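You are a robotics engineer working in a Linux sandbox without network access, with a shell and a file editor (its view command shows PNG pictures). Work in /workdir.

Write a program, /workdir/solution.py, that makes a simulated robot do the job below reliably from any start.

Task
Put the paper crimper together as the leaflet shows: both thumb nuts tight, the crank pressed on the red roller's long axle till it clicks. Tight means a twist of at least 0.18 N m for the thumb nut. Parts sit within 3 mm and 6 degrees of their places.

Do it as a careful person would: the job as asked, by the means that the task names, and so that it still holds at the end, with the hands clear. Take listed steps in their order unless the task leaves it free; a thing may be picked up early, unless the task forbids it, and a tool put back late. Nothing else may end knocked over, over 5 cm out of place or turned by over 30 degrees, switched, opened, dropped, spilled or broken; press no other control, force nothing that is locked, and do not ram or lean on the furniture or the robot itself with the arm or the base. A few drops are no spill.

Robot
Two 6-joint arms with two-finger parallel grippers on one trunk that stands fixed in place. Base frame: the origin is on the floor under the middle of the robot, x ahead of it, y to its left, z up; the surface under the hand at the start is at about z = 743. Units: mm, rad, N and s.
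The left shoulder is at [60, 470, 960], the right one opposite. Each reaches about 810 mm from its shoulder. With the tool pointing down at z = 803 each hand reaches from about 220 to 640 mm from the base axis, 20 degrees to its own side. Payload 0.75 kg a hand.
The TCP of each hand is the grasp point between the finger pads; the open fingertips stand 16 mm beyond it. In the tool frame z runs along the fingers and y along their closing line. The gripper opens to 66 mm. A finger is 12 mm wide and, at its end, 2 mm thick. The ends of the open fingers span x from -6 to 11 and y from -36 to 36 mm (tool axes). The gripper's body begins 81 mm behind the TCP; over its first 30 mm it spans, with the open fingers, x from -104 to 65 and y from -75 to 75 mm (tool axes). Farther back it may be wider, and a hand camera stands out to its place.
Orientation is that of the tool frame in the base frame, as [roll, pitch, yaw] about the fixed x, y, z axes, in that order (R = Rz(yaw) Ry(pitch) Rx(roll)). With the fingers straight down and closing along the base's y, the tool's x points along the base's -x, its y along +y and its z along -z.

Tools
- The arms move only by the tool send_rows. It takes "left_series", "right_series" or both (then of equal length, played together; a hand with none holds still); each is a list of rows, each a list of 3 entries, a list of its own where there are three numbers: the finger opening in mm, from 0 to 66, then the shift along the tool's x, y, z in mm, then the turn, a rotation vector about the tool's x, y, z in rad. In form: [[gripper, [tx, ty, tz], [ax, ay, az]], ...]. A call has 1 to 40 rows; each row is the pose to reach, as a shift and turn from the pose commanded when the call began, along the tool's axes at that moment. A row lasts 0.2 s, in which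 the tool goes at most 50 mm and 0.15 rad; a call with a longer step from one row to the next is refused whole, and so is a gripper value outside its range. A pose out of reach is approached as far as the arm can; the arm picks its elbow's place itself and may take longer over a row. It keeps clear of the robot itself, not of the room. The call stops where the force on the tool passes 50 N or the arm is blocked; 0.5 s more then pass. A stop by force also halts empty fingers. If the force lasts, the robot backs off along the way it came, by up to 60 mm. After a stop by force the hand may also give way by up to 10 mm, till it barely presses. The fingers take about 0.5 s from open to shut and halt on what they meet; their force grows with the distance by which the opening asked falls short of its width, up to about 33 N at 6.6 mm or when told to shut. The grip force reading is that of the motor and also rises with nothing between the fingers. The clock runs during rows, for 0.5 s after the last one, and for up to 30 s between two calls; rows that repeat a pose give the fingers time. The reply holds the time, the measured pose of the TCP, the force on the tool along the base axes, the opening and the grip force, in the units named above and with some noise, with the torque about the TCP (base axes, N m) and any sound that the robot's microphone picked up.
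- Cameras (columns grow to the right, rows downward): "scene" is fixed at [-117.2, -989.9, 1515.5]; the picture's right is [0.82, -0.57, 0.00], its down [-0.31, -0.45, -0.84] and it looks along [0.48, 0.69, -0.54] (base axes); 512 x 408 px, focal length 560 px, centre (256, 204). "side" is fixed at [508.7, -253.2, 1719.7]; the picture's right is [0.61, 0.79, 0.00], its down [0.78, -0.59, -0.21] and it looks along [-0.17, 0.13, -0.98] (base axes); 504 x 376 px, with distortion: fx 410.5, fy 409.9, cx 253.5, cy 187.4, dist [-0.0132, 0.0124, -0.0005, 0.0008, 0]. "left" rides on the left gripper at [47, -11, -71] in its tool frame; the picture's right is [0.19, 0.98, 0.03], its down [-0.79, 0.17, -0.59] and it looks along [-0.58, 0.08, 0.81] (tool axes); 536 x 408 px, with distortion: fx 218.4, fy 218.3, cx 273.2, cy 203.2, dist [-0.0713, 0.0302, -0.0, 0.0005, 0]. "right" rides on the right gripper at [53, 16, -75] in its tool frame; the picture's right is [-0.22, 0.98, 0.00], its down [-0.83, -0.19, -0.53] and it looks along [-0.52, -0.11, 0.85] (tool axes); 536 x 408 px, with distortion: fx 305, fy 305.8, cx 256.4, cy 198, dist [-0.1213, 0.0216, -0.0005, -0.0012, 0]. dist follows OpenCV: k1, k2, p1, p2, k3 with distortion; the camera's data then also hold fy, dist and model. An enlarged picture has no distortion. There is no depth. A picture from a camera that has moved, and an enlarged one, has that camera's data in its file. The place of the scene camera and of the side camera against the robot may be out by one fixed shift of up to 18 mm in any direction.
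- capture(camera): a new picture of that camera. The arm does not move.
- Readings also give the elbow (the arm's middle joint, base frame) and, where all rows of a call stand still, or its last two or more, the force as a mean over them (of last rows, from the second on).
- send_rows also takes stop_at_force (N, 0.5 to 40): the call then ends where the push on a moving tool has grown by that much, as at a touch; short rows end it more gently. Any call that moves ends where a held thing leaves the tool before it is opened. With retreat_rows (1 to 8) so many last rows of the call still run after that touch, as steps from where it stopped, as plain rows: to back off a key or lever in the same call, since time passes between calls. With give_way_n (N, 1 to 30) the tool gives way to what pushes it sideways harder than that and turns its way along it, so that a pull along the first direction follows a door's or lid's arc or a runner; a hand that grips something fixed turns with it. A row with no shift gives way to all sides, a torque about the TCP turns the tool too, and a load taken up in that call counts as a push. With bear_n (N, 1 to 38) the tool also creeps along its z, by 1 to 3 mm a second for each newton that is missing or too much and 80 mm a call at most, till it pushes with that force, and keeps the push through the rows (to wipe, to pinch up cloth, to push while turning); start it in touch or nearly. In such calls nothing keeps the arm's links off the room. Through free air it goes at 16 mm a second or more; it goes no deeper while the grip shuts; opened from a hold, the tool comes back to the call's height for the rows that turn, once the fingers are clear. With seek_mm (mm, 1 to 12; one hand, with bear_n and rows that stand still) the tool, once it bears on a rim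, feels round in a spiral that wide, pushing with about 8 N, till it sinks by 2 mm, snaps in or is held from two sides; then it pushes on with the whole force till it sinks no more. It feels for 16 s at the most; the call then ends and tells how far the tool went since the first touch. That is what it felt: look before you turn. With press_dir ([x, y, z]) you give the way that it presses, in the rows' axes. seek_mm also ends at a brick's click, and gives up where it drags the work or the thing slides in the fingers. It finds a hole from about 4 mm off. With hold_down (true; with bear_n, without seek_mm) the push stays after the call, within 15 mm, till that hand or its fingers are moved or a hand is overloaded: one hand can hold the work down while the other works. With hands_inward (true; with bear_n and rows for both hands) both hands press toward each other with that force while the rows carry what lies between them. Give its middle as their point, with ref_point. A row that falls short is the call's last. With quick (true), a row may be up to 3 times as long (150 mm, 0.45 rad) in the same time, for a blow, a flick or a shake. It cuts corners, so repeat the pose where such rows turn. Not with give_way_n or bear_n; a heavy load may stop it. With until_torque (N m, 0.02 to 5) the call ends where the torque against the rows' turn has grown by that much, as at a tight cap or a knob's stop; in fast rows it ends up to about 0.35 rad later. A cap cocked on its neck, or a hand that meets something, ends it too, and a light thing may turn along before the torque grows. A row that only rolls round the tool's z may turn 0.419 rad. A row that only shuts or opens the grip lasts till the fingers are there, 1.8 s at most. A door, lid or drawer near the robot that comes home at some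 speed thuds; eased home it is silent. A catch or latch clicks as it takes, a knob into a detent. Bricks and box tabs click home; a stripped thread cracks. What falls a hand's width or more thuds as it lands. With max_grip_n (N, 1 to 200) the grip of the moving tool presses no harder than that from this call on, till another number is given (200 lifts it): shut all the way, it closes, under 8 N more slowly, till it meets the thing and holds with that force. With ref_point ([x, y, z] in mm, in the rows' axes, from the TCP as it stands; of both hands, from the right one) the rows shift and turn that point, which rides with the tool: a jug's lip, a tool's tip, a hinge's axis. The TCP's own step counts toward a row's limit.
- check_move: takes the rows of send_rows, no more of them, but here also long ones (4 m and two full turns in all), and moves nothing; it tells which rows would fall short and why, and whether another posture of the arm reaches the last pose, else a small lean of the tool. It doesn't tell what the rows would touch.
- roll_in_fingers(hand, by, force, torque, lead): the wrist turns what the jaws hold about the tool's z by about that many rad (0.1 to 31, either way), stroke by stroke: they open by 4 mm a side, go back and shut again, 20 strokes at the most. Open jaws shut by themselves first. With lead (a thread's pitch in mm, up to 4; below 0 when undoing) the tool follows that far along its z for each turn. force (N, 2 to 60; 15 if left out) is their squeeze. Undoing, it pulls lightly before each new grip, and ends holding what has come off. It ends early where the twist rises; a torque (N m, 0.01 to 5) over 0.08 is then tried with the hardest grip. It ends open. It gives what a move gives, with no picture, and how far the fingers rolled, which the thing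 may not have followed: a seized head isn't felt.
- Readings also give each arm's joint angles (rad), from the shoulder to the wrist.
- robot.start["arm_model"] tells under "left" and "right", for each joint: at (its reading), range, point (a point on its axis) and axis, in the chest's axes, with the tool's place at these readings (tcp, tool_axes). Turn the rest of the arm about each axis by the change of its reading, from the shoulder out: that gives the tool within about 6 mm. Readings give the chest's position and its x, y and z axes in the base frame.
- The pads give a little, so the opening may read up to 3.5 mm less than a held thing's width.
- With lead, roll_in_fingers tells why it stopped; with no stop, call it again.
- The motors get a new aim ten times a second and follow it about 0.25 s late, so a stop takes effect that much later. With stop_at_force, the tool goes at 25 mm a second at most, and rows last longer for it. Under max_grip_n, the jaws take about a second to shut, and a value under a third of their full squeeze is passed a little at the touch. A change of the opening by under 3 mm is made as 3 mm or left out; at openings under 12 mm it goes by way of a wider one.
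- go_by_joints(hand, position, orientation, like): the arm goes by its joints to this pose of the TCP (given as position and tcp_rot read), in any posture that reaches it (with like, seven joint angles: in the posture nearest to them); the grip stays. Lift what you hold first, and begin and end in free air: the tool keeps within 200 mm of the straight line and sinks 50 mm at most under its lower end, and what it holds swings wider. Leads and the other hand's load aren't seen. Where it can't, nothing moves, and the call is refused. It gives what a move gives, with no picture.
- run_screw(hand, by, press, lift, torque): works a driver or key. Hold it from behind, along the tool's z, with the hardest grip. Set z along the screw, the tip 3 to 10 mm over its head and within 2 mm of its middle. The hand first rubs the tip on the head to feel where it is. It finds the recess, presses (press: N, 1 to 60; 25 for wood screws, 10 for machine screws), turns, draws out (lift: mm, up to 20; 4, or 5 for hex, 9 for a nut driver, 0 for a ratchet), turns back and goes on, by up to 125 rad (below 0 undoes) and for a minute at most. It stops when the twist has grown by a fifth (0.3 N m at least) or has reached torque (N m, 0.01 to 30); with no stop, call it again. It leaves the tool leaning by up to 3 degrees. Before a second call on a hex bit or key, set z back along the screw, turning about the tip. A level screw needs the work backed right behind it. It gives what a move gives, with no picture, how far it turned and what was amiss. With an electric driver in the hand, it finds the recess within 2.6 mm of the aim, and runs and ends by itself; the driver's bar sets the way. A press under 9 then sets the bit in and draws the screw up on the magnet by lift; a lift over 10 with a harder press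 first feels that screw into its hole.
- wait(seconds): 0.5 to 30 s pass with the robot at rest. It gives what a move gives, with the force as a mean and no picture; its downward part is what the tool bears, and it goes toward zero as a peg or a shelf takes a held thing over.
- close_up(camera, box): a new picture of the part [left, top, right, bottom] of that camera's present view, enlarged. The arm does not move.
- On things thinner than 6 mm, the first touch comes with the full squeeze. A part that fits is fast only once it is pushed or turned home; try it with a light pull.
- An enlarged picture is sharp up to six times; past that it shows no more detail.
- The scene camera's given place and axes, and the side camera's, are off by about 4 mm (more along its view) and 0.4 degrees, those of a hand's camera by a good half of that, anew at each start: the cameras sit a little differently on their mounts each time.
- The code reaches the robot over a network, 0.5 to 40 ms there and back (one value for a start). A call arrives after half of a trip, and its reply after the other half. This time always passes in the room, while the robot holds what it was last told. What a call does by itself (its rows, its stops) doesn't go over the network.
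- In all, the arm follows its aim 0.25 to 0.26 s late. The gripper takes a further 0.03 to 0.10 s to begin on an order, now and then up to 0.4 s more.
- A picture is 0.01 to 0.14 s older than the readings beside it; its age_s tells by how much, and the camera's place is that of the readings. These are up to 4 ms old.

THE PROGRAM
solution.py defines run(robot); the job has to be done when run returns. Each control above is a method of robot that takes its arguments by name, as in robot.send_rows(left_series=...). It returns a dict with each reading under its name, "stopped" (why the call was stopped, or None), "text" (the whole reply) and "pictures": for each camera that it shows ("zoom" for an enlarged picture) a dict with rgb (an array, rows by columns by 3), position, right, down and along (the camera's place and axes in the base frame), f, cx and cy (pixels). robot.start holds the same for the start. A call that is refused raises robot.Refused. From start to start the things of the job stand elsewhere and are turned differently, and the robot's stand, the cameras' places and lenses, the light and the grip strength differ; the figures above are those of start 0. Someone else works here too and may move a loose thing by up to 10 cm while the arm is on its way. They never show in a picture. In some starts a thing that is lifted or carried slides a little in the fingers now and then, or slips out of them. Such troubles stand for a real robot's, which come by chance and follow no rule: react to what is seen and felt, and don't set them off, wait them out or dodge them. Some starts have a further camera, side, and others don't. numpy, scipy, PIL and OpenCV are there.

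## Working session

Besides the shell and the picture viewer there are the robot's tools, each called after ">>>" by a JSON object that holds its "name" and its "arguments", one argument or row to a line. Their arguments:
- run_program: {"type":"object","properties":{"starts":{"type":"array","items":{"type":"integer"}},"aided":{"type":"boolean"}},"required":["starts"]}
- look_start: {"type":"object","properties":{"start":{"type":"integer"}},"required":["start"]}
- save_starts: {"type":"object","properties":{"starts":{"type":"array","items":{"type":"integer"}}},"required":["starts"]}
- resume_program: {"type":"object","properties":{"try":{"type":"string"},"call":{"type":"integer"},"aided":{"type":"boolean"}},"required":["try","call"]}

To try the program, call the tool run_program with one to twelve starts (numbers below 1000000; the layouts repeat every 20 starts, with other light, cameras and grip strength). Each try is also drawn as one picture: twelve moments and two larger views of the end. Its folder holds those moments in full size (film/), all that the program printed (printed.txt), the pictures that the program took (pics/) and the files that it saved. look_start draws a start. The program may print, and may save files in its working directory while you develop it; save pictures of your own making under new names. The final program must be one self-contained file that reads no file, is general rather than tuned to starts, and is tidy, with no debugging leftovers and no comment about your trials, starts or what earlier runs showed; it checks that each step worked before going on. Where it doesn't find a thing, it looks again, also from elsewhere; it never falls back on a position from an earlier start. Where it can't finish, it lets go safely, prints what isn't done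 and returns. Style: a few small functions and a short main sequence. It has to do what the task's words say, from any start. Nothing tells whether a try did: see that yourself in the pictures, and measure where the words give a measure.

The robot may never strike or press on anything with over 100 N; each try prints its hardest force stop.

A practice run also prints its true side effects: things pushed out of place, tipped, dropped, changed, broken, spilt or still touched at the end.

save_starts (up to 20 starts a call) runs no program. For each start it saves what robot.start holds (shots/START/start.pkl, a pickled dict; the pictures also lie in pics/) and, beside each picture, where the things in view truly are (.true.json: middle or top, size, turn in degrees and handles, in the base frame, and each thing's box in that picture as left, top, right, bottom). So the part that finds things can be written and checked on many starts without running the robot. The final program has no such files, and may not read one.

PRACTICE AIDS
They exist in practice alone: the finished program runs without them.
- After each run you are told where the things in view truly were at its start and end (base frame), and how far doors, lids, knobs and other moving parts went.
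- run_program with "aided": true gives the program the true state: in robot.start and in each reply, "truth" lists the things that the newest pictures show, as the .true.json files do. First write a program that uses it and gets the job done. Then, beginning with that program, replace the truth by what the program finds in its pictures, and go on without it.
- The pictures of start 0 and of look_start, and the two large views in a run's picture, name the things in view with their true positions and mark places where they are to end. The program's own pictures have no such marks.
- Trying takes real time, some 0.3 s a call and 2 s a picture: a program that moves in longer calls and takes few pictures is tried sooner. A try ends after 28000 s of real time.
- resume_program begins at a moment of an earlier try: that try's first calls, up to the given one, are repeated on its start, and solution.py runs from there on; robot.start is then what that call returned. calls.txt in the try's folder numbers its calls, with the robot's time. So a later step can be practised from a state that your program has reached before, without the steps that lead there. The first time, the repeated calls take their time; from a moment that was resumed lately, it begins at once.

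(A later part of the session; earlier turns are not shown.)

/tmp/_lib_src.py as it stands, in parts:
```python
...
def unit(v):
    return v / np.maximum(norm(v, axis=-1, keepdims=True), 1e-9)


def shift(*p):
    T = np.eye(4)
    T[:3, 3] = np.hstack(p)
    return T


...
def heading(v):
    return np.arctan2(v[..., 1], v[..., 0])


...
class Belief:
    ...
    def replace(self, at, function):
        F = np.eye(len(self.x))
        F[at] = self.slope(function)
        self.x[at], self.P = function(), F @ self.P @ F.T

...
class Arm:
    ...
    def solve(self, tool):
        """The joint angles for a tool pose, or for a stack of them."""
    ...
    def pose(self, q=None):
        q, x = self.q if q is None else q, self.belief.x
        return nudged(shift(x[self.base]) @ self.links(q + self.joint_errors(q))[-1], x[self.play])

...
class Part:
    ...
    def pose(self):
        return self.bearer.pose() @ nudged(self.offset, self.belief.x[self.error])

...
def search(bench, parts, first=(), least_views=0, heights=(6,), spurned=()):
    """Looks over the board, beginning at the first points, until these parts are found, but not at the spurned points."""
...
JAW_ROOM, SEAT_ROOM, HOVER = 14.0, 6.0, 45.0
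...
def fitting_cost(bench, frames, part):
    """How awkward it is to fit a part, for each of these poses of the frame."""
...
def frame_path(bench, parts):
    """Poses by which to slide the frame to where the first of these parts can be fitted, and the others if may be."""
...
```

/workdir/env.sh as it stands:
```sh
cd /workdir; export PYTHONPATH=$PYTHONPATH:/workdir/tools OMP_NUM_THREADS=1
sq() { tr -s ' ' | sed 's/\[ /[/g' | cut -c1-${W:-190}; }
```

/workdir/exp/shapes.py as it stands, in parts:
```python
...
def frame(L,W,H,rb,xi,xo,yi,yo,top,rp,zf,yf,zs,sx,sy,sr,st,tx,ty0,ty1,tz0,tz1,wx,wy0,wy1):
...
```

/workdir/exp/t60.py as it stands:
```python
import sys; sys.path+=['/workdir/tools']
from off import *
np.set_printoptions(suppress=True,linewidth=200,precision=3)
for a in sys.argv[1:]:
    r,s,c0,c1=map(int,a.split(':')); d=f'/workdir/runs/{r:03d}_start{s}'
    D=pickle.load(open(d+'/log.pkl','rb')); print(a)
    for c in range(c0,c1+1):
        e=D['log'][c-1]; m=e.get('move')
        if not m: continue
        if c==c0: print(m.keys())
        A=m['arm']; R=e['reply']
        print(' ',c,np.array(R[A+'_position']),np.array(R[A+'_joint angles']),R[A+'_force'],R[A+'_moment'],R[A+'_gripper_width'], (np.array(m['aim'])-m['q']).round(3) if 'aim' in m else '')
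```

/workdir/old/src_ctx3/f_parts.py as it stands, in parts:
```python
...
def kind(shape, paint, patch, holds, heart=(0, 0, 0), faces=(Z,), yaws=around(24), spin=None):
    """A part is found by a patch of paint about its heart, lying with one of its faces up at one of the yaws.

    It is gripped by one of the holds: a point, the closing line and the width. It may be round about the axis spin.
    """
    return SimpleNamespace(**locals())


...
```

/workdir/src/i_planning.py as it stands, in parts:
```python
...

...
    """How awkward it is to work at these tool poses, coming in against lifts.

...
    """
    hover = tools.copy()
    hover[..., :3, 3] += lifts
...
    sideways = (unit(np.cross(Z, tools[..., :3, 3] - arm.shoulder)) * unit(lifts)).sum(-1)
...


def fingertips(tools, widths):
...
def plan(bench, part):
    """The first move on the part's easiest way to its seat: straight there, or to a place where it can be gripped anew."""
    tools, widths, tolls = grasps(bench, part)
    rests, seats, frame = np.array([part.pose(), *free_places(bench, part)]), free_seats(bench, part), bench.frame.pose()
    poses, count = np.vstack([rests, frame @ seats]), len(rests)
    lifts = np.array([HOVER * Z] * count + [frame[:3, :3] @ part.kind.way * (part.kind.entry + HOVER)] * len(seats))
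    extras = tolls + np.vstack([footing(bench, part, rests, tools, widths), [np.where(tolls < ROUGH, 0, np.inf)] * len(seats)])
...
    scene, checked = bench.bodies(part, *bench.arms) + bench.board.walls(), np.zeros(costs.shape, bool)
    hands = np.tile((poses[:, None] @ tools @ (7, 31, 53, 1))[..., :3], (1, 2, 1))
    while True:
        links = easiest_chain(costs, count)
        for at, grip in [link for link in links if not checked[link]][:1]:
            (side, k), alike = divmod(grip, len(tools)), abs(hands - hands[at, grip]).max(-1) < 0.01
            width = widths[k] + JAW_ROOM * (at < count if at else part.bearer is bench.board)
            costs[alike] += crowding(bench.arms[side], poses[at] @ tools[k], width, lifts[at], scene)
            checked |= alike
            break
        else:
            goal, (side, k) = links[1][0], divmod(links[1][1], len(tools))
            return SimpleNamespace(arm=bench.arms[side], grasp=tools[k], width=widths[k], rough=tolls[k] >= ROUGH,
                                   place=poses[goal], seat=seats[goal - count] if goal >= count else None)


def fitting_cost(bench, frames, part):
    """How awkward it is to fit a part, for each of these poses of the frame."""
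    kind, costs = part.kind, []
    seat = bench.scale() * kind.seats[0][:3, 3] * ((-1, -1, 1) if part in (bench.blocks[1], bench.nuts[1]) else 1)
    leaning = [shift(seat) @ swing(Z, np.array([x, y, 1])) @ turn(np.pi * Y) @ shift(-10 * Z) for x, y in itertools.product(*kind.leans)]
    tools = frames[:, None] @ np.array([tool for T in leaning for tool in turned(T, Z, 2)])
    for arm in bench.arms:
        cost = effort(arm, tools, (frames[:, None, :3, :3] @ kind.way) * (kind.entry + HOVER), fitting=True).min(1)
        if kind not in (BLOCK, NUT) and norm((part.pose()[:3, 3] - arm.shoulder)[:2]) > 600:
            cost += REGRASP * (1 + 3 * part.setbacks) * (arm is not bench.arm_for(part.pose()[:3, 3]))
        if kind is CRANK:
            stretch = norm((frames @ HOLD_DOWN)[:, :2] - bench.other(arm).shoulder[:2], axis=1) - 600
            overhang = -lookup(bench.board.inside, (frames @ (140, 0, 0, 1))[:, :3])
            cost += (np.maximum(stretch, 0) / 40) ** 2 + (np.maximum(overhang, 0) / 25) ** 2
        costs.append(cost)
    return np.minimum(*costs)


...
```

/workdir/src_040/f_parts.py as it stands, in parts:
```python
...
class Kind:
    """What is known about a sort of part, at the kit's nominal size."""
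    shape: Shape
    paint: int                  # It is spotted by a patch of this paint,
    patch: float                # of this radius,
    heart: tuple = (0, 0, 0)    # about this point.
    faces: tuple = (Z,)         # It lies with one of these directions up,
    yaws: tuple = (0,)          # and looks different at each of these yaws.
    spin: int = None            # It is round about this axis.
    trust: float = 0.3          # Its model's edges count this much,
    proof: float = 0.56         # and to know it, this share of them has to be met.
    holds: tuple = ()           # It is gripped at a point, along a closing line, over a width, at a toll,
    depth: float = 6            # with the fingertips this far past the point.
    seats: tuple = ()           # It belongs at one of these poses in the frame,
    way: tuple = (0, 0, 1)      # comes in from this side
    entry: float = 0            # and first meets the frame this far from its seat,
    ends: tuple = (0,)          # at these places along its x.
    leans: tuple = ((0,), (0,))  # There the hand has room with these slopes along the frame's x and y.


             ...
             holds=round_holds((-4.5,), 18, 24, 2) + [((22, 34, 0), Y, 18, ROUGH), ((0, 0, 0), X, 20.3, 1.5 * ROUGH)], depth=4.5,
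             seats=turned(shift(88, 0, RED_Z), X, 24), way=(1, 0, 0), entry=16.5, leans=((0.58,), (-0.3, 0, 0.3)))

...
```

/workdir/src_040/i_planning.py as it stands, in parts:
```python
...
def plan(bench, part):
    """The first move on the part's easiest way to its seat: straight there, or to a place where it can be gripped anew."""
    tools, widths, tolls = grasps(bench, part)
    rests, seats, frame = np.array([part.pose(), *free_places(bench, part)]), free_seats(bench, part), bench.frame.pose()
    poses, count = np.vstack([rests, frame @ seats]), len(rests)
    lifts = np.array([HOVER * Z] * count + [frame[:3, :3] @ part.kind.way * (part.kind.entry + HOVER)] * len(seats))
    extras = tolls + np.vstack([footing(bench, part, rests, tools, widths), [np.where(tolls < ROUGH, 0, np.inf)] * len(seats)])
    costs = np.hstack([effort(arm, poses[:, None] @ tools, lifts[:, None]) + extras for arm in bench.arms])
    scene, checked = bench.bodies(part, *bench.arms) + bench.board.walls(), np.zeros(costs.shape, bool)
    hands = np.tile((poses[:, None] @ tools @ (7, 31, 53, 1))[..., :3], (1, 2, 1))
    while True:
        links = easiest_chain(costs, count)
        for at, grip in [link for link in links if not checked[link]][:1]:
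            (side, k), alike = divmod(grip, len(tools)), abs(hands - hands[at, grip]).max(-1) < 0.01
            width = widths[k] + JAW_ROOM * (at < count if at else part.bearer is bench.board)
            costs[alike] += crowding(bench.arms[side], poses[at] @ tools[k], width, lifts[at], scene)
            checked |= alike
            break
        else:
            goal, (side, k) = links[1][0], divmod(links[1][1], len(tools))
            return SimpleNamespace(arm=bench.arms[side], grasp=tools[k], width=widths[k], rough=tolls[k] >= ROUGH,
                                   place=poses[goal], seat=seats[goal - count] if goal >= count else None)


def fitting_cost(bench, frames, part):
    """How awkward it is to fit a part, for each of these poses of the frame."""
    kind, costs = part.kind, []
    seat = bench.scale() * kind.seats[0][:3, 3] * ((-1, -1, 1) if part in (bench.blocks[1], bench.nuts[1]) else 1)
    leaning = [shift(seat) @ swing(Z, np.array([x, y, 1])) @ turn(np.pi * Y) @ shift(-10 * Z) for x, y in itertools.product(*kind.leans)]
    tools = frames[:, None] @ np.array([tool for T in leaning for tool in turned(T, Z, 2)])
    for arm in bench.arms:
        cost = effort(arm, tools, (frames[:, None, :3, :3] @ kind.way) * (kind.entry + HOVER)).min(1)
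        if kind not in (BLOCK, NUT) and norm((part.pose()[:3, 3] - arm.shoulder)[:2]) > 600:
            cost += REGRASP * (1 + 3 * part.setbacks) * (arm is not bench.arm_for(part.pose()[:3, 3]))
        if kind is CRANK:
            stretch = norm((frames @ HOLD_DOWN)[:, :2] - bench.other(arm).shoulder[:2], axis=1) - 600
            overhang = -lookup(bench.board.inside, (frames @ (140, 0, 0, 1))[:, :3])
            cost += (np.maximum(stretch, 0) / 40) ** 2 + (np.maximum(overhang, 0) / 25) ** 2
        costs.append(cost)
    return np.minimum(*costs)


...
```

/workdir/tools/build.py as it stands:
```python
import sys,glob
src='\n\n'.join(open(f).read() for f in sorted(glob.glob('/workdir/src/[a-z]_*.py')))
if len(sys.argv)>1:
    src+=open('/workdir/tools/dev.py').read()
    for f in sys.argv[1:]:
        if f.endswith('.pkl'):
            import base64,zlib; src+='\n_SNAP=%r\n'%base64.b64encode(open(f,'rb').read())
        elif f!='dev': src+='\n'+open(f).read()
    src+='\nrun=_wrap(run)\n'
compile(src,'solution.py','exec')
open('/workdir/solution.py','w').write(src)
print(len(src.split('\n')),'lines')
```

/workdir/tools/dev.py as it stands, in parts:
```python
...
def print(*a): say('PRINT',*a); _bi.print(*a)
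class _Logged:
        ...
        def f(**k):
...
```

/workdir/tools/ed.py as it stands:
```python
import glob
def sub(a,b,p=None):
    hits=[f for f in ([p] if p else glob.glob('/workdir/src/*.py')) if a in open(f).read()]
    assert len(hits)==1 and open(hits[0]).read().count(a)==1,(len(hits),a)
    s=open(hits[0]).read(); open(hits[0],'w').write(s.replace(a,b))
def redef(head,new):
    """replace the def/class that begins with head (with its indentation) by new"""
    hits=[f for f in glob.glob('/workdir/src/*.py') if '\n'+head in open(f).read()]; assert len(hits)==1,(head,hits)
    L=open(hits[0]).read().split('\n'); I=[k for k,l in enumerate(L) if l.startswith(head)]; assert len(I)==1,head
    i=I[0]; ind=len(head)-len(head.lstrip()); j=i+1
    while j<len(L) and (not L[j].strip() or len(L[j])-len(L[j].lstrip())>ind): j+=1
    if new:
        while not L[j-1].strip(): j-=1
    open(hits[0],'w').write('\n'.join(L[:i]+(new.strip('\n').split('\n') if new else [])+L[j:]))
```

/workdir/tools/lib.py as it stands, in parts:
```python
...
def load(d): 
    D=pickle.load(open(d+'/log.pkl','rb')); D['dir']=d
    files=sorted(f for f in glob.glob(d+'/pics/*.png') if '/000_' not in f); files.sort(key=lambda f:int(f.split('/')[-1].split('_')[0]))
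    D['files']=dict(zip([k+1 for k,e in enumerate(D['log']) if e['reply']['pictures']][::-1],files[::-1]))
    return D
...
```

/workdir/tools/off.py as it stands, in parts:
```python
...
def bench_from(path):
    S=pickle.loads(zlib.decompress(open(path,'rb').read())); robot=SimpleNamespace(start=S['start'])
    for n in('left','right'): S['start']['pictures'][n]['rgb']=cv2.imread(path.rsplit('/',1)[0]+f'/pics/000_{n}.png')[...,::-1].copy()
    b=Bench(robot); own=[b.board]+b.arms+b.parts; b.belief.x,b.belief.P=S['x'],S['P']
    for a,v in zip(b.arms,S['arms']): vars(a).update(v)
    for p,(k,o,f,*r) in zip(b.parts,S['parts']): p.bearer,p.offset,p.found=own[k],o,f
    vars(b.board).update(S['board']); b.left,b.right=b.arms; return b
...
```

```bash
. /workdir/env.sh; cd /workdir; cat tools/off.py; python - <<'E'
import sys; sys.path+=['tools']
from ed import *
redef('def effort(','''
def effort(arm, tools, lifts, fitting=False):
    """How awkward it is to work at these tool poses, coming in against lifts.

    The arm pushes poorly round its waist, and it fits parts poorly when nearly stretched.
    """
    hover = tools.copy()
    hover[..., :3, 3] += lifts
    strain = 0.6 * arm.strain(tools) + 0.2 * (arm.strain(hover) + arm.strain(tools @ shift(-HOVER * Z)))
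    sideways = (unit(np.cross(Z, tools[..., :3, 3] - arm.shoulder)) * unit(lifts)).sum(-1)
    stretch = np.maximum(0.72 - arm.solve(tools)[..., 2], 0) * fitting
    return strain + (sideways / 0.25) ** 2 + (stretch / 0.09) ** 2
''')
sub('''    costs = np.hstack([effort(arm, poses[:, None] @ tools, lifts[:, None]) + extras for arm in bench.arms])
''','''    fitting = np.arange(len(poses))[:, None] >= count
    costs = np.hstack([effort(arm, poses[:, None] @ tools, lifts[:, None], fitting) + extras for arm in bench.arms])
''')
sub("@ kind.way) * (kind.entry + HOVER)).min(1)","@ kind.way) * (kind.entry + HOVER), fitting=True).min(1)")
E
python tools/build.py dev
cat > exp/t64.py <<'E'
import sys; sys.path+=['/workdir/tools']
import off
from off import *
from multiprocessing import Pool
G=frame_path.__globals__; new=G['effort']
def one(f):
    b=bench_from(f); out=f.split('/')[-2]
    parts=[p for p in b.parts if p is not b.frame]
    for eff in (lambda a,t,l,fitting=False:new(a,t,l),new):
        G['effort']=eff
        p=frame_path(b,parts); F=p[-1] if p else b.frame.pose()
        G['effort']=new
        out+=f' | {len(p):2d} {F[:2,3].round()} {np.degrees(heading(F[:3,0])):.0f} '+str(np.round([fitting_cost(b,F[None],q)[0] for q in parts]).astype(float)).replace('.','')
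    return out
with Pool(4) as P:
    for o in P.map(one,sorted(glob.glob('/workdir/runs/040_*/snap_at_redroller.pkl')+glob.glob('/workdir/runs/039_*/snap_at_redroller.pkl'))): print(o)
E
python exp/t64.py 2>&1 | grep -v "^\[" | tail -30
```

```text
from lib import *
import zlib
def bench_from(path):
    S=pickle.loads(zlib.decompress(open(path,'rb').read())); robot=SimpleNamespace(start=S['start'])
    for n in('left','right'): S['start']['pictures'][n]['rgb']=cv2.imread(path.rsplit('/',1)[0]+f'/pics/000_{n}.png')[...,::-1].copy()
    b=Bench(robot); own=[b.board]+b.arms+b.parts; b.belief.x,b.belief.P=S['x'],S['P']
    for a,v in zip(b.arms,S['arms']): vars(a).update(v)
    for p,(k,o,f,*r) in zip(b.parts,S['parts']): p.bearer,p.offset,p.found=own[k],o,f
    vars(b.board).update(S['board']); b.left,b.right=b.arms; return b
def board_picture(b,extra=()):
    im=np.zeros(GRID.shape[:2]+(3,),np.uint8); im[b.board.inside>0]=(60,60,60); im[b.board.bare]=(160,90,120)
    for col,bodies in (((0,255,0),b.bodies(*b.arms)),((0,200,255),extra)):
        for shape,pose in bodies: cv2.polylines(im,[cv2.convexHull(np.int32(cells(carry(pose,shape.corners)).round()))],True,col)
    return np.ascontiguousarray(im[30:250,60:540][::-1,::-1])
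1938 lines
039_start241 |  6 [388. -25.] 120 [1 1 0 2 0 0 0 0] |  6 [388. -25.] 120 [1 1 0 2 0 0 0 0]
039_start242 |  9 [325. -88.] 105 [1 1 0 2 0 0 0 0] |  9 [325. -88.] 105 [1 1 0 2 0 0 0 0]
039_start243 |  9 [362. -25.] 120 [1 1 0 2 0 0 0 0] |  9 [362. -25.] 120 [1 1 0 2 0 0 0 0]
039_start244 |  0 [428.   5.] -133 [ 7  0  1  8  0  1  0 inf] |  0 [428.   5.] -133 [ 7  0  1  8  0  1  0 inf]
039_start245 |  4 [400. -62.] 105 [2 1 0 3 1 0 1 0] |  4 [400. -62.] 105 [2 1 0 3 1 0 1 0]
039_start246 |  9 [325. -75.] 105 [1 1 0 2 0 0 0 0] |  9 [325. -75.] 105 [1 1 0 2 0 0 0 0]
039_start247 | 12 [375. -25.] 120 [1 1 0 1 0 0 0 0] | 12 [375. -25.] 120 [1 1 0 1 0 0 0 0]
039_start248 |  9 [ 362. -100.] 120 [7 3 0 1 0 0 0 0] | 11 [350. -75.] 120 [7 1 0 2 0 0 0 0]
039_start249 |  9 [362. -25.] 120 [1 1 0 2 0 0 0 0] |  9 [362. -25.] 120 [1 1 0 2 0 0 0 0]
039_start251 | 19 [350. -75.] 105 [1 1 0 2 0 0 0 0] | 19 [350. -75.] 105 [1 1 0 2 0 0 0 0]
039_start256 |  5 [ 262. -150.] -105 [1 0 0 4 0 0 0 0] |  5 [ 262. -150.] -105 [1 0 0 4 0 0 0 0]
039_start259 |  6 [350.  75.] 105 [1 0 1 5 0 0 0 0] |  6 [350.  75.] 105 [1 0 1 5 0 0 0 0]
040_start244 |  8 [350. -12.] 105 [1 0 0 3 0 0 0 0] |  8 [350. -12.] 105 [1 0 0 3 0 0 0 0]
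040_start256 |  5 [ 262. -150.] -105 [1 0 0 4 0 0 0 0] |  5 [ 262. -150.] -105 [1 0 0 4 0 0 0 0]
040_start260 | 22 [ 338. -100.] 90 [1 1 0 5 0 0 0 0] | 22 [ 338. -100.] 90 [1 1 0 5 0 0 0 0]
040_start264 |  8 [350. -12.] 105 [1 0 0 3 0 0 0 0] |  8 [350. -12.] 105 [1 0 0 3 0 0 0 0]
040_start265 |  4 [400. -50.] 105 [1 1 0 3 1 0 1 0] |  4 [400. -50.] 105 [1 1 0 3 1 0 1 0]
040_start268 |  9 [ 362. -100.] 120 [7 3 0 1 0 0 0 0] | 11 [350. -75.] 120 [7 1 0 2 0 0 0 0]
040_start270 | 10 [ 425. -200.] 120 [7 6 0 2 0 0 0 0] | 11 [ 400. -200.] 120 [7 6 0 1 0 0 0 0]
040_start271 | 18 [350. -62.] 105 [1 1 0 3 0 0 0 0] | 18 [350. -62.] 105 [1 1 0 3 0 0 0 0]
040_start273 | 16 [350.  75.] 105 [1 0 1 5 0 0 0 0] | 16 [350.  75.] 105 [1 0 1 5 0 0 0 0]
040_start278 | 19 [ 400. -212.] 120 [7 6 0 2 0 0 0 0] | 19 [ 400. -212.] 120 [7 6 0 2 0 0 0 0]
```

```bash
. /workdir/env.sh; cd /workdir; python exp/t60.py 40:278:826:853 40:273:857:876 | cut -c1-130; sed -n 1,40p src/g_bench.py; cat src/z_main.py
```

```text
40:278:826:853
dict_keys(['arm', 'a0', 'q0', 'aims', 'q', 'tool', 'lead', 'parts'])
  826 [ 172.9 -123.5  913.5] [ 1.67   0.271  0.     1.983 -0.867  1.299  1.578] [-0.6, -4.5, 2.0] [-0.15, -0.02, -0.19] 65.9 
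  828 [ 338.4 -105.6  816. ] [ 1.122  0.864  0.     1.114 -0.01   0.654  0.126] [-5.0, 8.9, 0.3] [-0.13, -0.17, -0.02] 16.8 
  829 [ 343.8 -116.5  817. ] [ 1.122  0.908  0.     1.028 -0.009  0.693  0.122] [-5.3, 9.5, 1.5] [-0.18, -0.07, -0.01] 16.8 
  831 [ 300.7 -472.1 1071. ] [-0.003 -0.393  0.     1.927 -0.005  1.604 -0.003] [-1.1, 0.1, -1.1] [-0.07, -0.08, 0.0] 65.9 
  833 [ 417.1 -259.   931.5] [0.412 0.218 0.    1.751 0.283 1.129 0.257] [-3.5, -2.2, 0.9] [-0.16, 0.16, 0.12] 0.0 
  835 [ 414.9 -259.1  897.1] [0.412 0.26  0.    1.815 0.305 1.023 0.209] [0.1, -0.4, 2.9] [-0.12, 0.15, 0.07] 0.0 
  836 [ 414.9 -257.8  888.9] [0.414 0.274 0.    1.827 0.314 0.997 0.201] [0.3, -1.5, 12.2] [-0.1, 0.25, 0.17] 0.0 
  837 [ 414.7 -258.3  889. ] [0.412 0.271 0.    1.831 0.316 0.993 0.197] [7.4, -2.1, 23.0] [0.14, -0.23, -0.09] 0.0 
  840 [ 346.3 -120.9  817.6] [ 1.121  0.925  0.     0.993 -0.009  0.705  0.122] [-5.3, 10.5, 2.0] [-0.19, -0.1, -0.01] 16.8 
  841 [ 347.8 -123.3  816.8] [ 1.121  0.939  0.     0.967 -0.009  0.717  0.12 ] [-4.7, 10.7, 0.6] [-0.16, -0.11, 0.02] 16.8 
  842 [ 348.8 -125.1  818.7] [1.119 0.946 0.    0.946 0.002 0.735 0.105] [-4.8, 10.8, 0.7] [-0.18, -0.16, -0.01] 16.8 
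  843 [ 350.8 -128.5  818.3] [1.117 0.96  0.    0.922 0.003 0.737 0.106] [-5.3, 10.7, 0.5] [-0.15, -0.18, 0.01] 16.8 
  844 [ 352.2 -131.1  817.5] [1.117 0.977 0.    0.888 0.005 0.756 0.106] [-5.5, 10.7, 0.6] [-0.14, -0.11, 0.01] 16.8 
  845 [ 414.4 -258.2  889. ] [0.412 0.271 0.    1.831 0.316 0.995 0.199] [10.7, -2.3, 25.4] [0.1, -0.12, -0.04] 0.0 
  848 [ 357.3 -153.1  833.8] [1.121 1.19  0.    0.394 0.021 1.091 0.08 ] [4.4, -9.4, 2.7] [0.09, -0.08, 0.12] 0.0 
  850 [ 354.7 -154.4  838.1] [1.124 1.201 0.    0.356 0.023 1.122 0.08 ] [-3.4, 4.0, -0.2] [0.16, 0.05, 0.01] 6.0 
  851 [ 356.2 -152.7  834.7] [1.121 1.175 0.    0.424 0.023 1.077 0.084] [7.6, -14.7, -1.6] [0.11, 0.09, -0.03] 6.0 
  852 [ 353.6 -145.8  843.5] [1.121 1.096 0.    0.55  0.021 1.035 0.086] [7.8, -17.0, -1.6] [0.17, 0.14, 0.01] 6.0 
  853 [ 344.  -129.   886.9] [1.124 0.92  0.    0.749 0.016 1.009 0.089] [7.0, -14.5, -0.6] [0.09, 0.1, -0.02] 6.0 
40:273:857:876
dict_keys(['arm', 'a0', 'q0', 'aims', 'q', 'tool', 'lead', 'parts'])
  857 [343.6 -75.9 802.5] [ 1.134  0.827  0.     1.223 -0.227  0.646  0.363] [-4.3, 8.5, 1.0] [-0.12, -0.13, -0.01] 16.6 
  858 [352.7 -84.8 801.7] [ 1.129  0.869  0.     1.147 -0.222  0.677  0.349] [-3.4, 9.0, 1.3] [-0.05, 0.01, -0.02] 16.6 
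  860 [ 297.1 -468.3 1072.4] [ 0.002 -0.412  0.     1.937  0.003  1.602 -0.002] [0.1, 0.9, -3.6] [0.02, -0.16, 0.0] 65.8 
  862 [ 437.6 -216.2  915.8] [0.476 0.344 0.    1.618 0.298 1.108 0.428] [-6.7, -3.5, 0.5] [-0.11, 0.09, 0.08] 0.0 
  864 [ 439.3 -215.1  886. ] [0.476 0.384 0.    1.665 0.314 1.011 0.393] [1.3, -0.3, 3.1] [-0.12, 0.13, 0.07] 0.0 
  865 [ 439.8 -214.2  878.3] [0.476 0.394 0.    1.679 0.323 0.981 0.382] [-0.2, -1.1, 7.6] [-0.08, 0.07, 0.05] 0.0 
  866 [ 439.8 -214.6  878.2] [0.476 0.393 0.    1.681 0.325 0.979 0.38 ] [5.1, -5.1, 29.0] [0.12, -0.04, 0.01] 0.0 
  869 [356.8 -90.5 804.6] [ 1.129  0.887  0.     1.105 -0.23   0.693  0.361] [-4.2, 9.6, 0.2] [-0.16, 0.03, -0.04] 16.6 
  870 [358.5 -93.2 803. ] [ 1.129  0.904  0.     1.075 -0.227  0.709  0.354] [-4.9, 9.5, 0.8] [-0.13, -0.11, -0.03] 16.6 
  871 [361.5 -97.2 804.1] [ 1.127  0.922  0.     1.038 -0.22   0.726  0.346] [-4.7, 10.1, 0.5] [-0.11, -0.15, -0.04] 16.6 
  872 [ 363.9 -100.1  802.9] [ 1.126  0.939  0.     1.005 -0.215  0.742  0.337] [-4.6, 10.9, 0.8] [-0.17, -0.16, -0.01] 16.6 
  873 [ 439.7 -214.4  878.2] [0.476 0.393 0.    1.681 0.325 0.979 0.382] [6.2, -3.7, 29.4] [0.04, 0.0, 0.04] 0.0 
  874 [ 374.3 -116.   801.6] [ 1.126  1.11   0.     0.648 -0.183  1.005  0.272] [-23.4, 40.9, 4.5] [-0.03, -0.01, 0.02] 16.3 
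# ------------------------------------------------------------------------------------------------------- bench


class Bench:
    """All that is known about the work place."""

    def __init__(self, robot):
        self.robot, self.belief, self.sounds = robot, Belief(), []
        self.arms = [Arm(self, name) for name in ("left", "right")]
        self.size, self.board = self.belief.add((0.025,)), Board(self.belief)
        kinds = {"frame": FRAME, "red roller": RED_ROLLER, "yellow roller": YELLOW_ROLLER, "bridge": BRIDGE, "crank": CRANK,
                 "first block": BLOCK, "second block": BLOCK, "first nut": NUT, "second nut": NUT}
        self.parts = [Part(self.belief, self.board, *item) for item in kinds.items()]
        self.frame, self.red, self.yellow, self.bridge, self.crank = self.parts[:5]
        self.blocks, self.nuts = self.parts[5:7], self.parts[7:]

    def read(self, reply):
        for arm in self.arms:
            arm.read(reply)
        self.sounds += re.findall("snap|pop", str(reply.get("heard")))
        return reply

    def clicked(self):
        return self.sounds[-1:] == ["snap"]

    def other(self, arm):
        return self.arms[arm is self.arms[0]]

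    def twins(self, part):
        return [other for other in self.parts if other.kind is part.kind and other is not part]

    def held_by(self, arm):
        return [part for part in self.parts if part.bearer is arm]

    def arm_for(self, point):
        """The nearest arm with an empty hand."""
        return min(self.arms, key=lambda arm: (len(self.held_by(arm)), norm(point - arm.shoulder)))

    def scale(self):
        return 0.96 + self.belief.x[self.size][0]
def fit_next(bench, parts):
    """Fits the first of these parts. A nut is tightened, and then the other one is gone over once more."""
    install(bench, parts)
    for nut in bench.nuts[::-1]:
        if parts[0].kind is NUT and nut.bearer is bench.frame:
            tighten(bench, nut)


def run(robot):
    bench = Bench(robot)
    to_do = [bench.red, bench.yellow, *bench.blocks, bench.bridge, *bench.nuts, bench.crank]
    try:
        persist(bench, survey, tries=2)
        while to_do:
            persist(bench, fit_next, to_do)
            to_do.pop(0)
    except Mishap:
        print("Not fitted: " + ", ".join(part.name for part in to_do))
        with suppress(Mishap, robot.Refused):
            recover(bench)
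    with suppress(Mishap, robot.Refused):
        park(bench, *bench.arms)
```

```bash
. /workdir/env.sh; cd /workdir; cat > exp/t65.py <<'E'
import sys,re; sys.path+=['/workdir/tools']
from off import *
rows=[]
for r in sys.argv[1:]:
  for d in sorted(glob.glob(f'/workdir/runs/{int(r):03d}_start*/')):
    try: D=pickle.load(open(d+'log.pkl','rb'))
    except Exception: continue
    L=D['log']
    for c,e in enumerate(L,1):
        t=e.get('reply',{}).get('text','') if e.get('reply') else ''
        k=re.search(r'the (\w+) tool went since the first touch: (\[.*?\])',t)
        if k:
            A=k[1]; pre=[x['reply'] for x in L[c-4:c-1] if x.get('reply') and A+'_joint angles' in x['reply']][-1]
            R=e['reply']
            rows.append((pre[A+'_joint angles'][3],R[A+'_joint angles'][3],d[-13:-1],c,A,k[2],round(norm(R[A+'_force'])),'SNAP'*('snap' in t),(R['stopped'] or '')[28:70]))
for x in sorted(rows): print(*x)
E
python exp/t65.py 29 31 39 40
```

```text
0.791 0.464 029_start190 1029 left [13.4, -12.3, -1.4] 12 SNAP : it sank and bears again, or is held from
0.799 0.463 040_start270 775 left [0.4, -1.4, 0.7] 13 SNAP : it sank and bears again, or is held from
0.86 0.464 029_start190 867 left [10.4, -14.8, -4.6] 11  : it sank and bears again, or is held from
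0.885 0.365 040_start278 846 left [0.8, -7.1, 16.1] 10 SNAP : the force on the tool passed its limit a
0.908 0.663 031_start218 902 left [1.6, -3.1, -0.4] 8 SNAP : it sank and bears again, or is held from
0.937 0.737 031_start238 961 left [0.5, -1.1, 0.3] 7 SNAP : it sank and bears again, or is held from
0.988 0.749 040_start273 1031 left [10.8, -15.4, -2.0] 10  : it sank and bears again, or is held from
1.004 0.686 040_start273 946 left [2.2, -3.4, -1.2] 13  : the force on the tool passed its limit a
1.005 0.648 040_start273 874 left [2.2, -4.9, -1.3] 47  
1.068 0.874 031_start213 872 left [1.3, -2.5, 0.3] 6 SNAP : it sank and bears again, or is held from
1.133 0.925 040_start256 818 left [1.2, -3.6, 0.1] 7 SNAP : it sank and bears again, or is held from
1.229 1.105 039_start244 1034 right [0.5, 1.0, 0.3] 9 SNAP ): it sank and bears again, or is held fro
1.335 1.105 029_start180 955 left [13.0, -7.3, 1.4] 8 SNAP : it sank and bears again, or is held from
1.344 1.314 029_start180 729 left [0.3, -2.9, 3.2] 22  
1.363 1.216 029_start180 832 left [0.2, -1.1, 0.4] 34  
1.426 1.374 031_start200 761 left [-2.0, -1.0, 0.6] 15  
1.428 1.319 031_start219 1485 left [5.0, -4.6, 1.2] 8 SNAP : it sank and bears again, or is held from
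1.457 1.276 031_start219 1306 left [0.9, -0.3, 7.6] 32  
1.466 1.36 031_start210 834 left [0.8, -1.3, 0.2] 6 SNAP : it sank and bears again, or is held from
1.468 1.375 040_start260 762 left [0.6, -1.0, 0.2] 5 SNAP : it sank and bears again, or is held from
1.471 1.386 029_start188 784 left [0.3, -1.3, -0.4] 7 SNAP : it sank and bears again, or is held from
1.484 1.405 029_start185 814 left [5.4, -17.0, 1.2] 8 SNAP : it sank and bears again, or is held from
1.532 1.438 039_start245 876 left [-0.3, -15.1, -0.8] 7  : it sank and bears again, or is held from
1.574 1.504 029_start182 691 left [3.2, -14.4, 0.2] 4 SNAP : it sank and bears again, or is held from
1.574 1.536 039_start245 862 left [-2.6, -1.8, 2.1] 21  
1.587 1.513 031_start219 1420 left [2.8, -2.2, 1.9] 12  
1.588 1.576 039_start245 845 left [-0.5, -1.2, -0.1] 16  
1.599 1.501 039_start248 805 left [0.4, -0.8, 0.2] 5 SNAP : it sank and bears again, or is held from
1.625 1.524 040_start268 807 left [0.5, -1.0, 0.2] 8 SNAP : it sank and bears again, or is held from
1.628 1.552 040_start265 772 left [0.1, -0.8, 0.2] 4 SNAP : it sank and bears again, or is held from
1.632 1.562 039_start251 810 left [2.6, -6.2, 2.3] 3  : it sank and bears again, or is held from
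1.655 1.527 039_start251 876 left [1.3, -3.8, -0.1] 6 SNAP : it sank and bears again, or is held from
1.663 1.56 040_start271 806 left [5.5, -14.2, 0.2] 3  : it sank and bears again, or is held from
1.693 1.58 031_start215 778 left [2.3, -1.9, 1.8] 4 SNAP : it sank and bears again, or is held from
1.698 1.616 031_start214 697 left [0.5, -0.5, 0.9] 6 SNAP : it sank and bears again, or is held from
1.7 1.614 039_start246 740 left [3.4, -14.7, -0.4] 6  : it sank and bears again, or is held from
1.705 1.665 031_start215 710 left [0.2, -1.1, 1.0] 19  
1.712 1.621 031_start219 1197 left [8.5, -11.8, 1.9] 2  : it sank and bears again, or is held from
1.719 1.63 039_start242 860 left [0.3, -1.6, 0.2] 5 SNAP : it sank and bears again, or is held from
1.721 1.693 040_start271 794 left [0.3, -2.7, -0.8] 14  
1.737 1.66 031_start219 701 left [-4.2, -1.6, 1.6] 13  
1.742 1.663 029_start189 724 left [0.6, -1.1, 0.2] 5 SNAP : it sank and bears again, or is held from
1.758 1.674 029_start184 1009 left [5.1, -15.6, -0.3] 4 SNAP : it sank and bears again, or is held from
1.766 1.682 039_start249 726 left [6.8, -12.5, -0.3] 6  : it sank and bears again, or is held from
1.768 1.681 039_start249 792 left [0.9, -1.4, -0.6] 2 SNAP : it sank and bears again, or is held from
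1.82 1.747 029_start187 662 left [0.6, -0.7, 0.3] 5 SNAP : it sank and bears again, or is held from
1.826 1.756 040_start244 762 left [0.3, -1.4, 0.3] 3 SNAP : it sank and bears again, or is held from
1.826 1.763 039_start247 709 left [0.6, -0.9, 0.3] 5 SNAP : it sank and bears again, or is held from
1.843 1.759 031_start212 665 left [0.2, -2.6, 0.9] 1 SNAP : it sank and bears again, or is held from
1.848 1.768 039_start241 749 left [0.5, -1.6, 0.2] 4 SNAP : it sank and bears again, or is held from
1.888 1.799 039_start243 714 left [6.1, -14.9, 0.7] 5 SNAP : it sank and bears again, or is held from
1.892 1.827 031_start217 704 left [0.5, -1.0, 1.5] 5 SNAP : it sank and bears again, or is held from
1.906 1.843 040_start264 740 left [0.1, -0.8, 0.1] 4 SNAP : it sank and bears again, or is held from
2.147 2.023 039_start259 778 left [1.8, -2.1, 5.5] 20  
2.309 2.244 029_start196 951 right [4.7, 14.5, 0.6] 7  ): it sank and bears again, or is held fro
```

```bash
. /workdir/env.sh; cd /workdir; python - <<'E'
import sys; sys.path+=['tools']
from ed import *
redef('def effort(','''
def effort(arm, tools, lifts, bend=0):
    """How awkward it is to work at these tool poses, coming in against lifts, best with the elbow bent at least that much."""
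    hover = tools.copy()
    hover[..., :3, 3] += lifts
    strain = 0.6 * arm.strain(tools) + 0.2 * (arm.strain(hover) + arm.strain(tools @ shift(-HOVER * Z)))
    round_waist = (unit(np.cross(Z, tools[..., :3, 3] - arm.shoulder)) * unit(lifts)).sum(-1)
    stretch = np.maximum(bend - arm.solve(tools)[..., 2], 0)
    return strain + (round_waist / 0.25) ** 2 + (stretch / 0.09) ** 2
''')
sub('''    fitting = np.arange(len(poses))[:, None] >= count
''','''    bends = part.kind.bend * (np.arange(len(poses))[:, None] >= count)
''')
sub("lifts[:, None], fitting)","lifts[:, None], bends)")
sub(", fitting=True).min(1)",", kind.bend).min(1)")
sub('''    leans: tuple = ((0,), (0,))  # There the hand has room with these slopes along the frame's x and y.
''','''    leans: tuple = ((0,), (0,))  # There the hand has room with these slopes along the frame's x and y,
    bend: float = 0.72          # and feeds it well with the elbow bent at least this much.
''')
sub("leans=((0.58,), (-0.3, 0, 0.3)))","leans=((0.58,), (-0.3, 0, 0.3)), bend=1.05)")
E
python tools/build.py dev; sed -i 's/lambda a,t,l,fitting=False/lambda a,t,l,bend=0/' exp/t64.py; python exp/t64.py 2>&1 | grep -v "^\[" | tail -30
```

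```text
1936 lines
039_start241 |  6 [388. -25.] 120 [1 1 0 2 0 0 0 0] |  6 [388. -25.] 120 [1 1 0 2 0 0 0 0]
039_start242 |  9 [325. -88.] 105 [1 1 0 2 0 0 0 0] |  9 [325. -88.] 105 [1 1 0 2 0 0 0 0]
039_start243 |  9 [362. -25.] 120 [1 1 0 2 0 0 0 0] |  9 [362. -25.] 120 [1 1 0 2 0 0 0 0]
039_start244 |  0 [428.   5.] -133 [ 7  0  1  8  0  1  0 inf] |  0 [428.   5.] -133 [ 7  0  1  8  0  1  0 inf]
039_start245 |  4 [400. -62.] 105 [2 1 0 3 1 0 1 0] |  4 [400. -62.] 105 [2 1 0 3 1 0 1 0]
039_start246 |  9 [325. -75.] 105 [1 1 0 2 0 0 0 0] |  9 [325. -75.] 105 [1 1 0 2 0 0 0 0]
039_start247 | 12 [375. -25.] 120 [1 1 0 1 0 0 0 0] | 12 [375. -25.] 120 [1 1 0 1 0 0 0 0]
039_start248 |  9 [ 362. -100.] 120 [7 3 0 1 0 0 0 0] | 11 [350. -75.] 120 [7 1 0 2 0 0 0 0]
039_start249 |  9 [362. -25.] 120 [1 1 0 2 0 0 0 0] |  9 [362. -25.] 120 [1 1 0 2 0 0 0 0]
039_start251 | 19 [350. -75.] 105 [1 1 0 2 0 0 0 0] | 19 [350. -75.] 105 [1 1 0 2 0 0 0 0]
039_start256 |  5 [ 262. -150.] -105 [1 0 0 4 0 0 0 0] |  5 [ 262. -150.] -105 [1 0 0 4 0 0 0 0]
039_start259 |  6 [350.  75.] 105 [1 0 1 5 0 0 0 0] |  6 [350.  75.] 105 [1 0 1 5 0 0 0 0]
040_start244 |  8 [350. -12.] 105 [1 0 0 3 0 0 0 0] |  8 [350. -12.] 105 [1 0 0 3 0 0 0 0]
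040_start256 |  5 [ 262. -150.] -105 [1 0 0 4 0 0 0 0] |  5 [ 262. -150.] -105 [1 0 0 4 0 0 0 0]
040_start260 | 22 [ 338. -100.] 90 [1 1 0 5 0 0 0 0] | 22 [ 338. -100.] 90 [1 1 0 5 0 0 0 0]
040_start264 |  8 [350. -12.] 105 [1 0 0 3 0 0 0 0] |  8 [350. -12.] 105 [1 0 0 3 0 0 0 0]
040_start265 |  4 [400. -50.] 105 [1 1 0 3 1 0 1 0] |  4 [400. -50.] 105 [1 1 0 3 1 0 1 0]
040_start268 |  9 [ 362. -100.] 120 [7 3 0 1 0 0 0 0] | 11 [350. -75.] 120 [7 1 0 2 0 0 0 0]
040_start270 | 10 [ 425. -200.] 120 [ 7  6  0 21  0  0  0  0] | 12 [425. -12.] 120 [ 1  1  1  2  0  1  0 inf]
040_start271 | 18 [350. -62.] 105 [1 1 0 3 0 0 0 0] | 18 [350. -62.] 105 [1 1 0 3 0 0 0 0]
040_start273 | 16 [350.  75.] 105 [1 0 1 5 0 0 0 0] | 16 [350.  75.] 105 [1 0 1 5 0 0 0 0]
040_start278 | 19 [ 400. -212.] 120 [ 7  6  0 18  0  0  0  0] | 18 [ 438. -150.] 135 [7 6 0 3 0 0 0 0]
```

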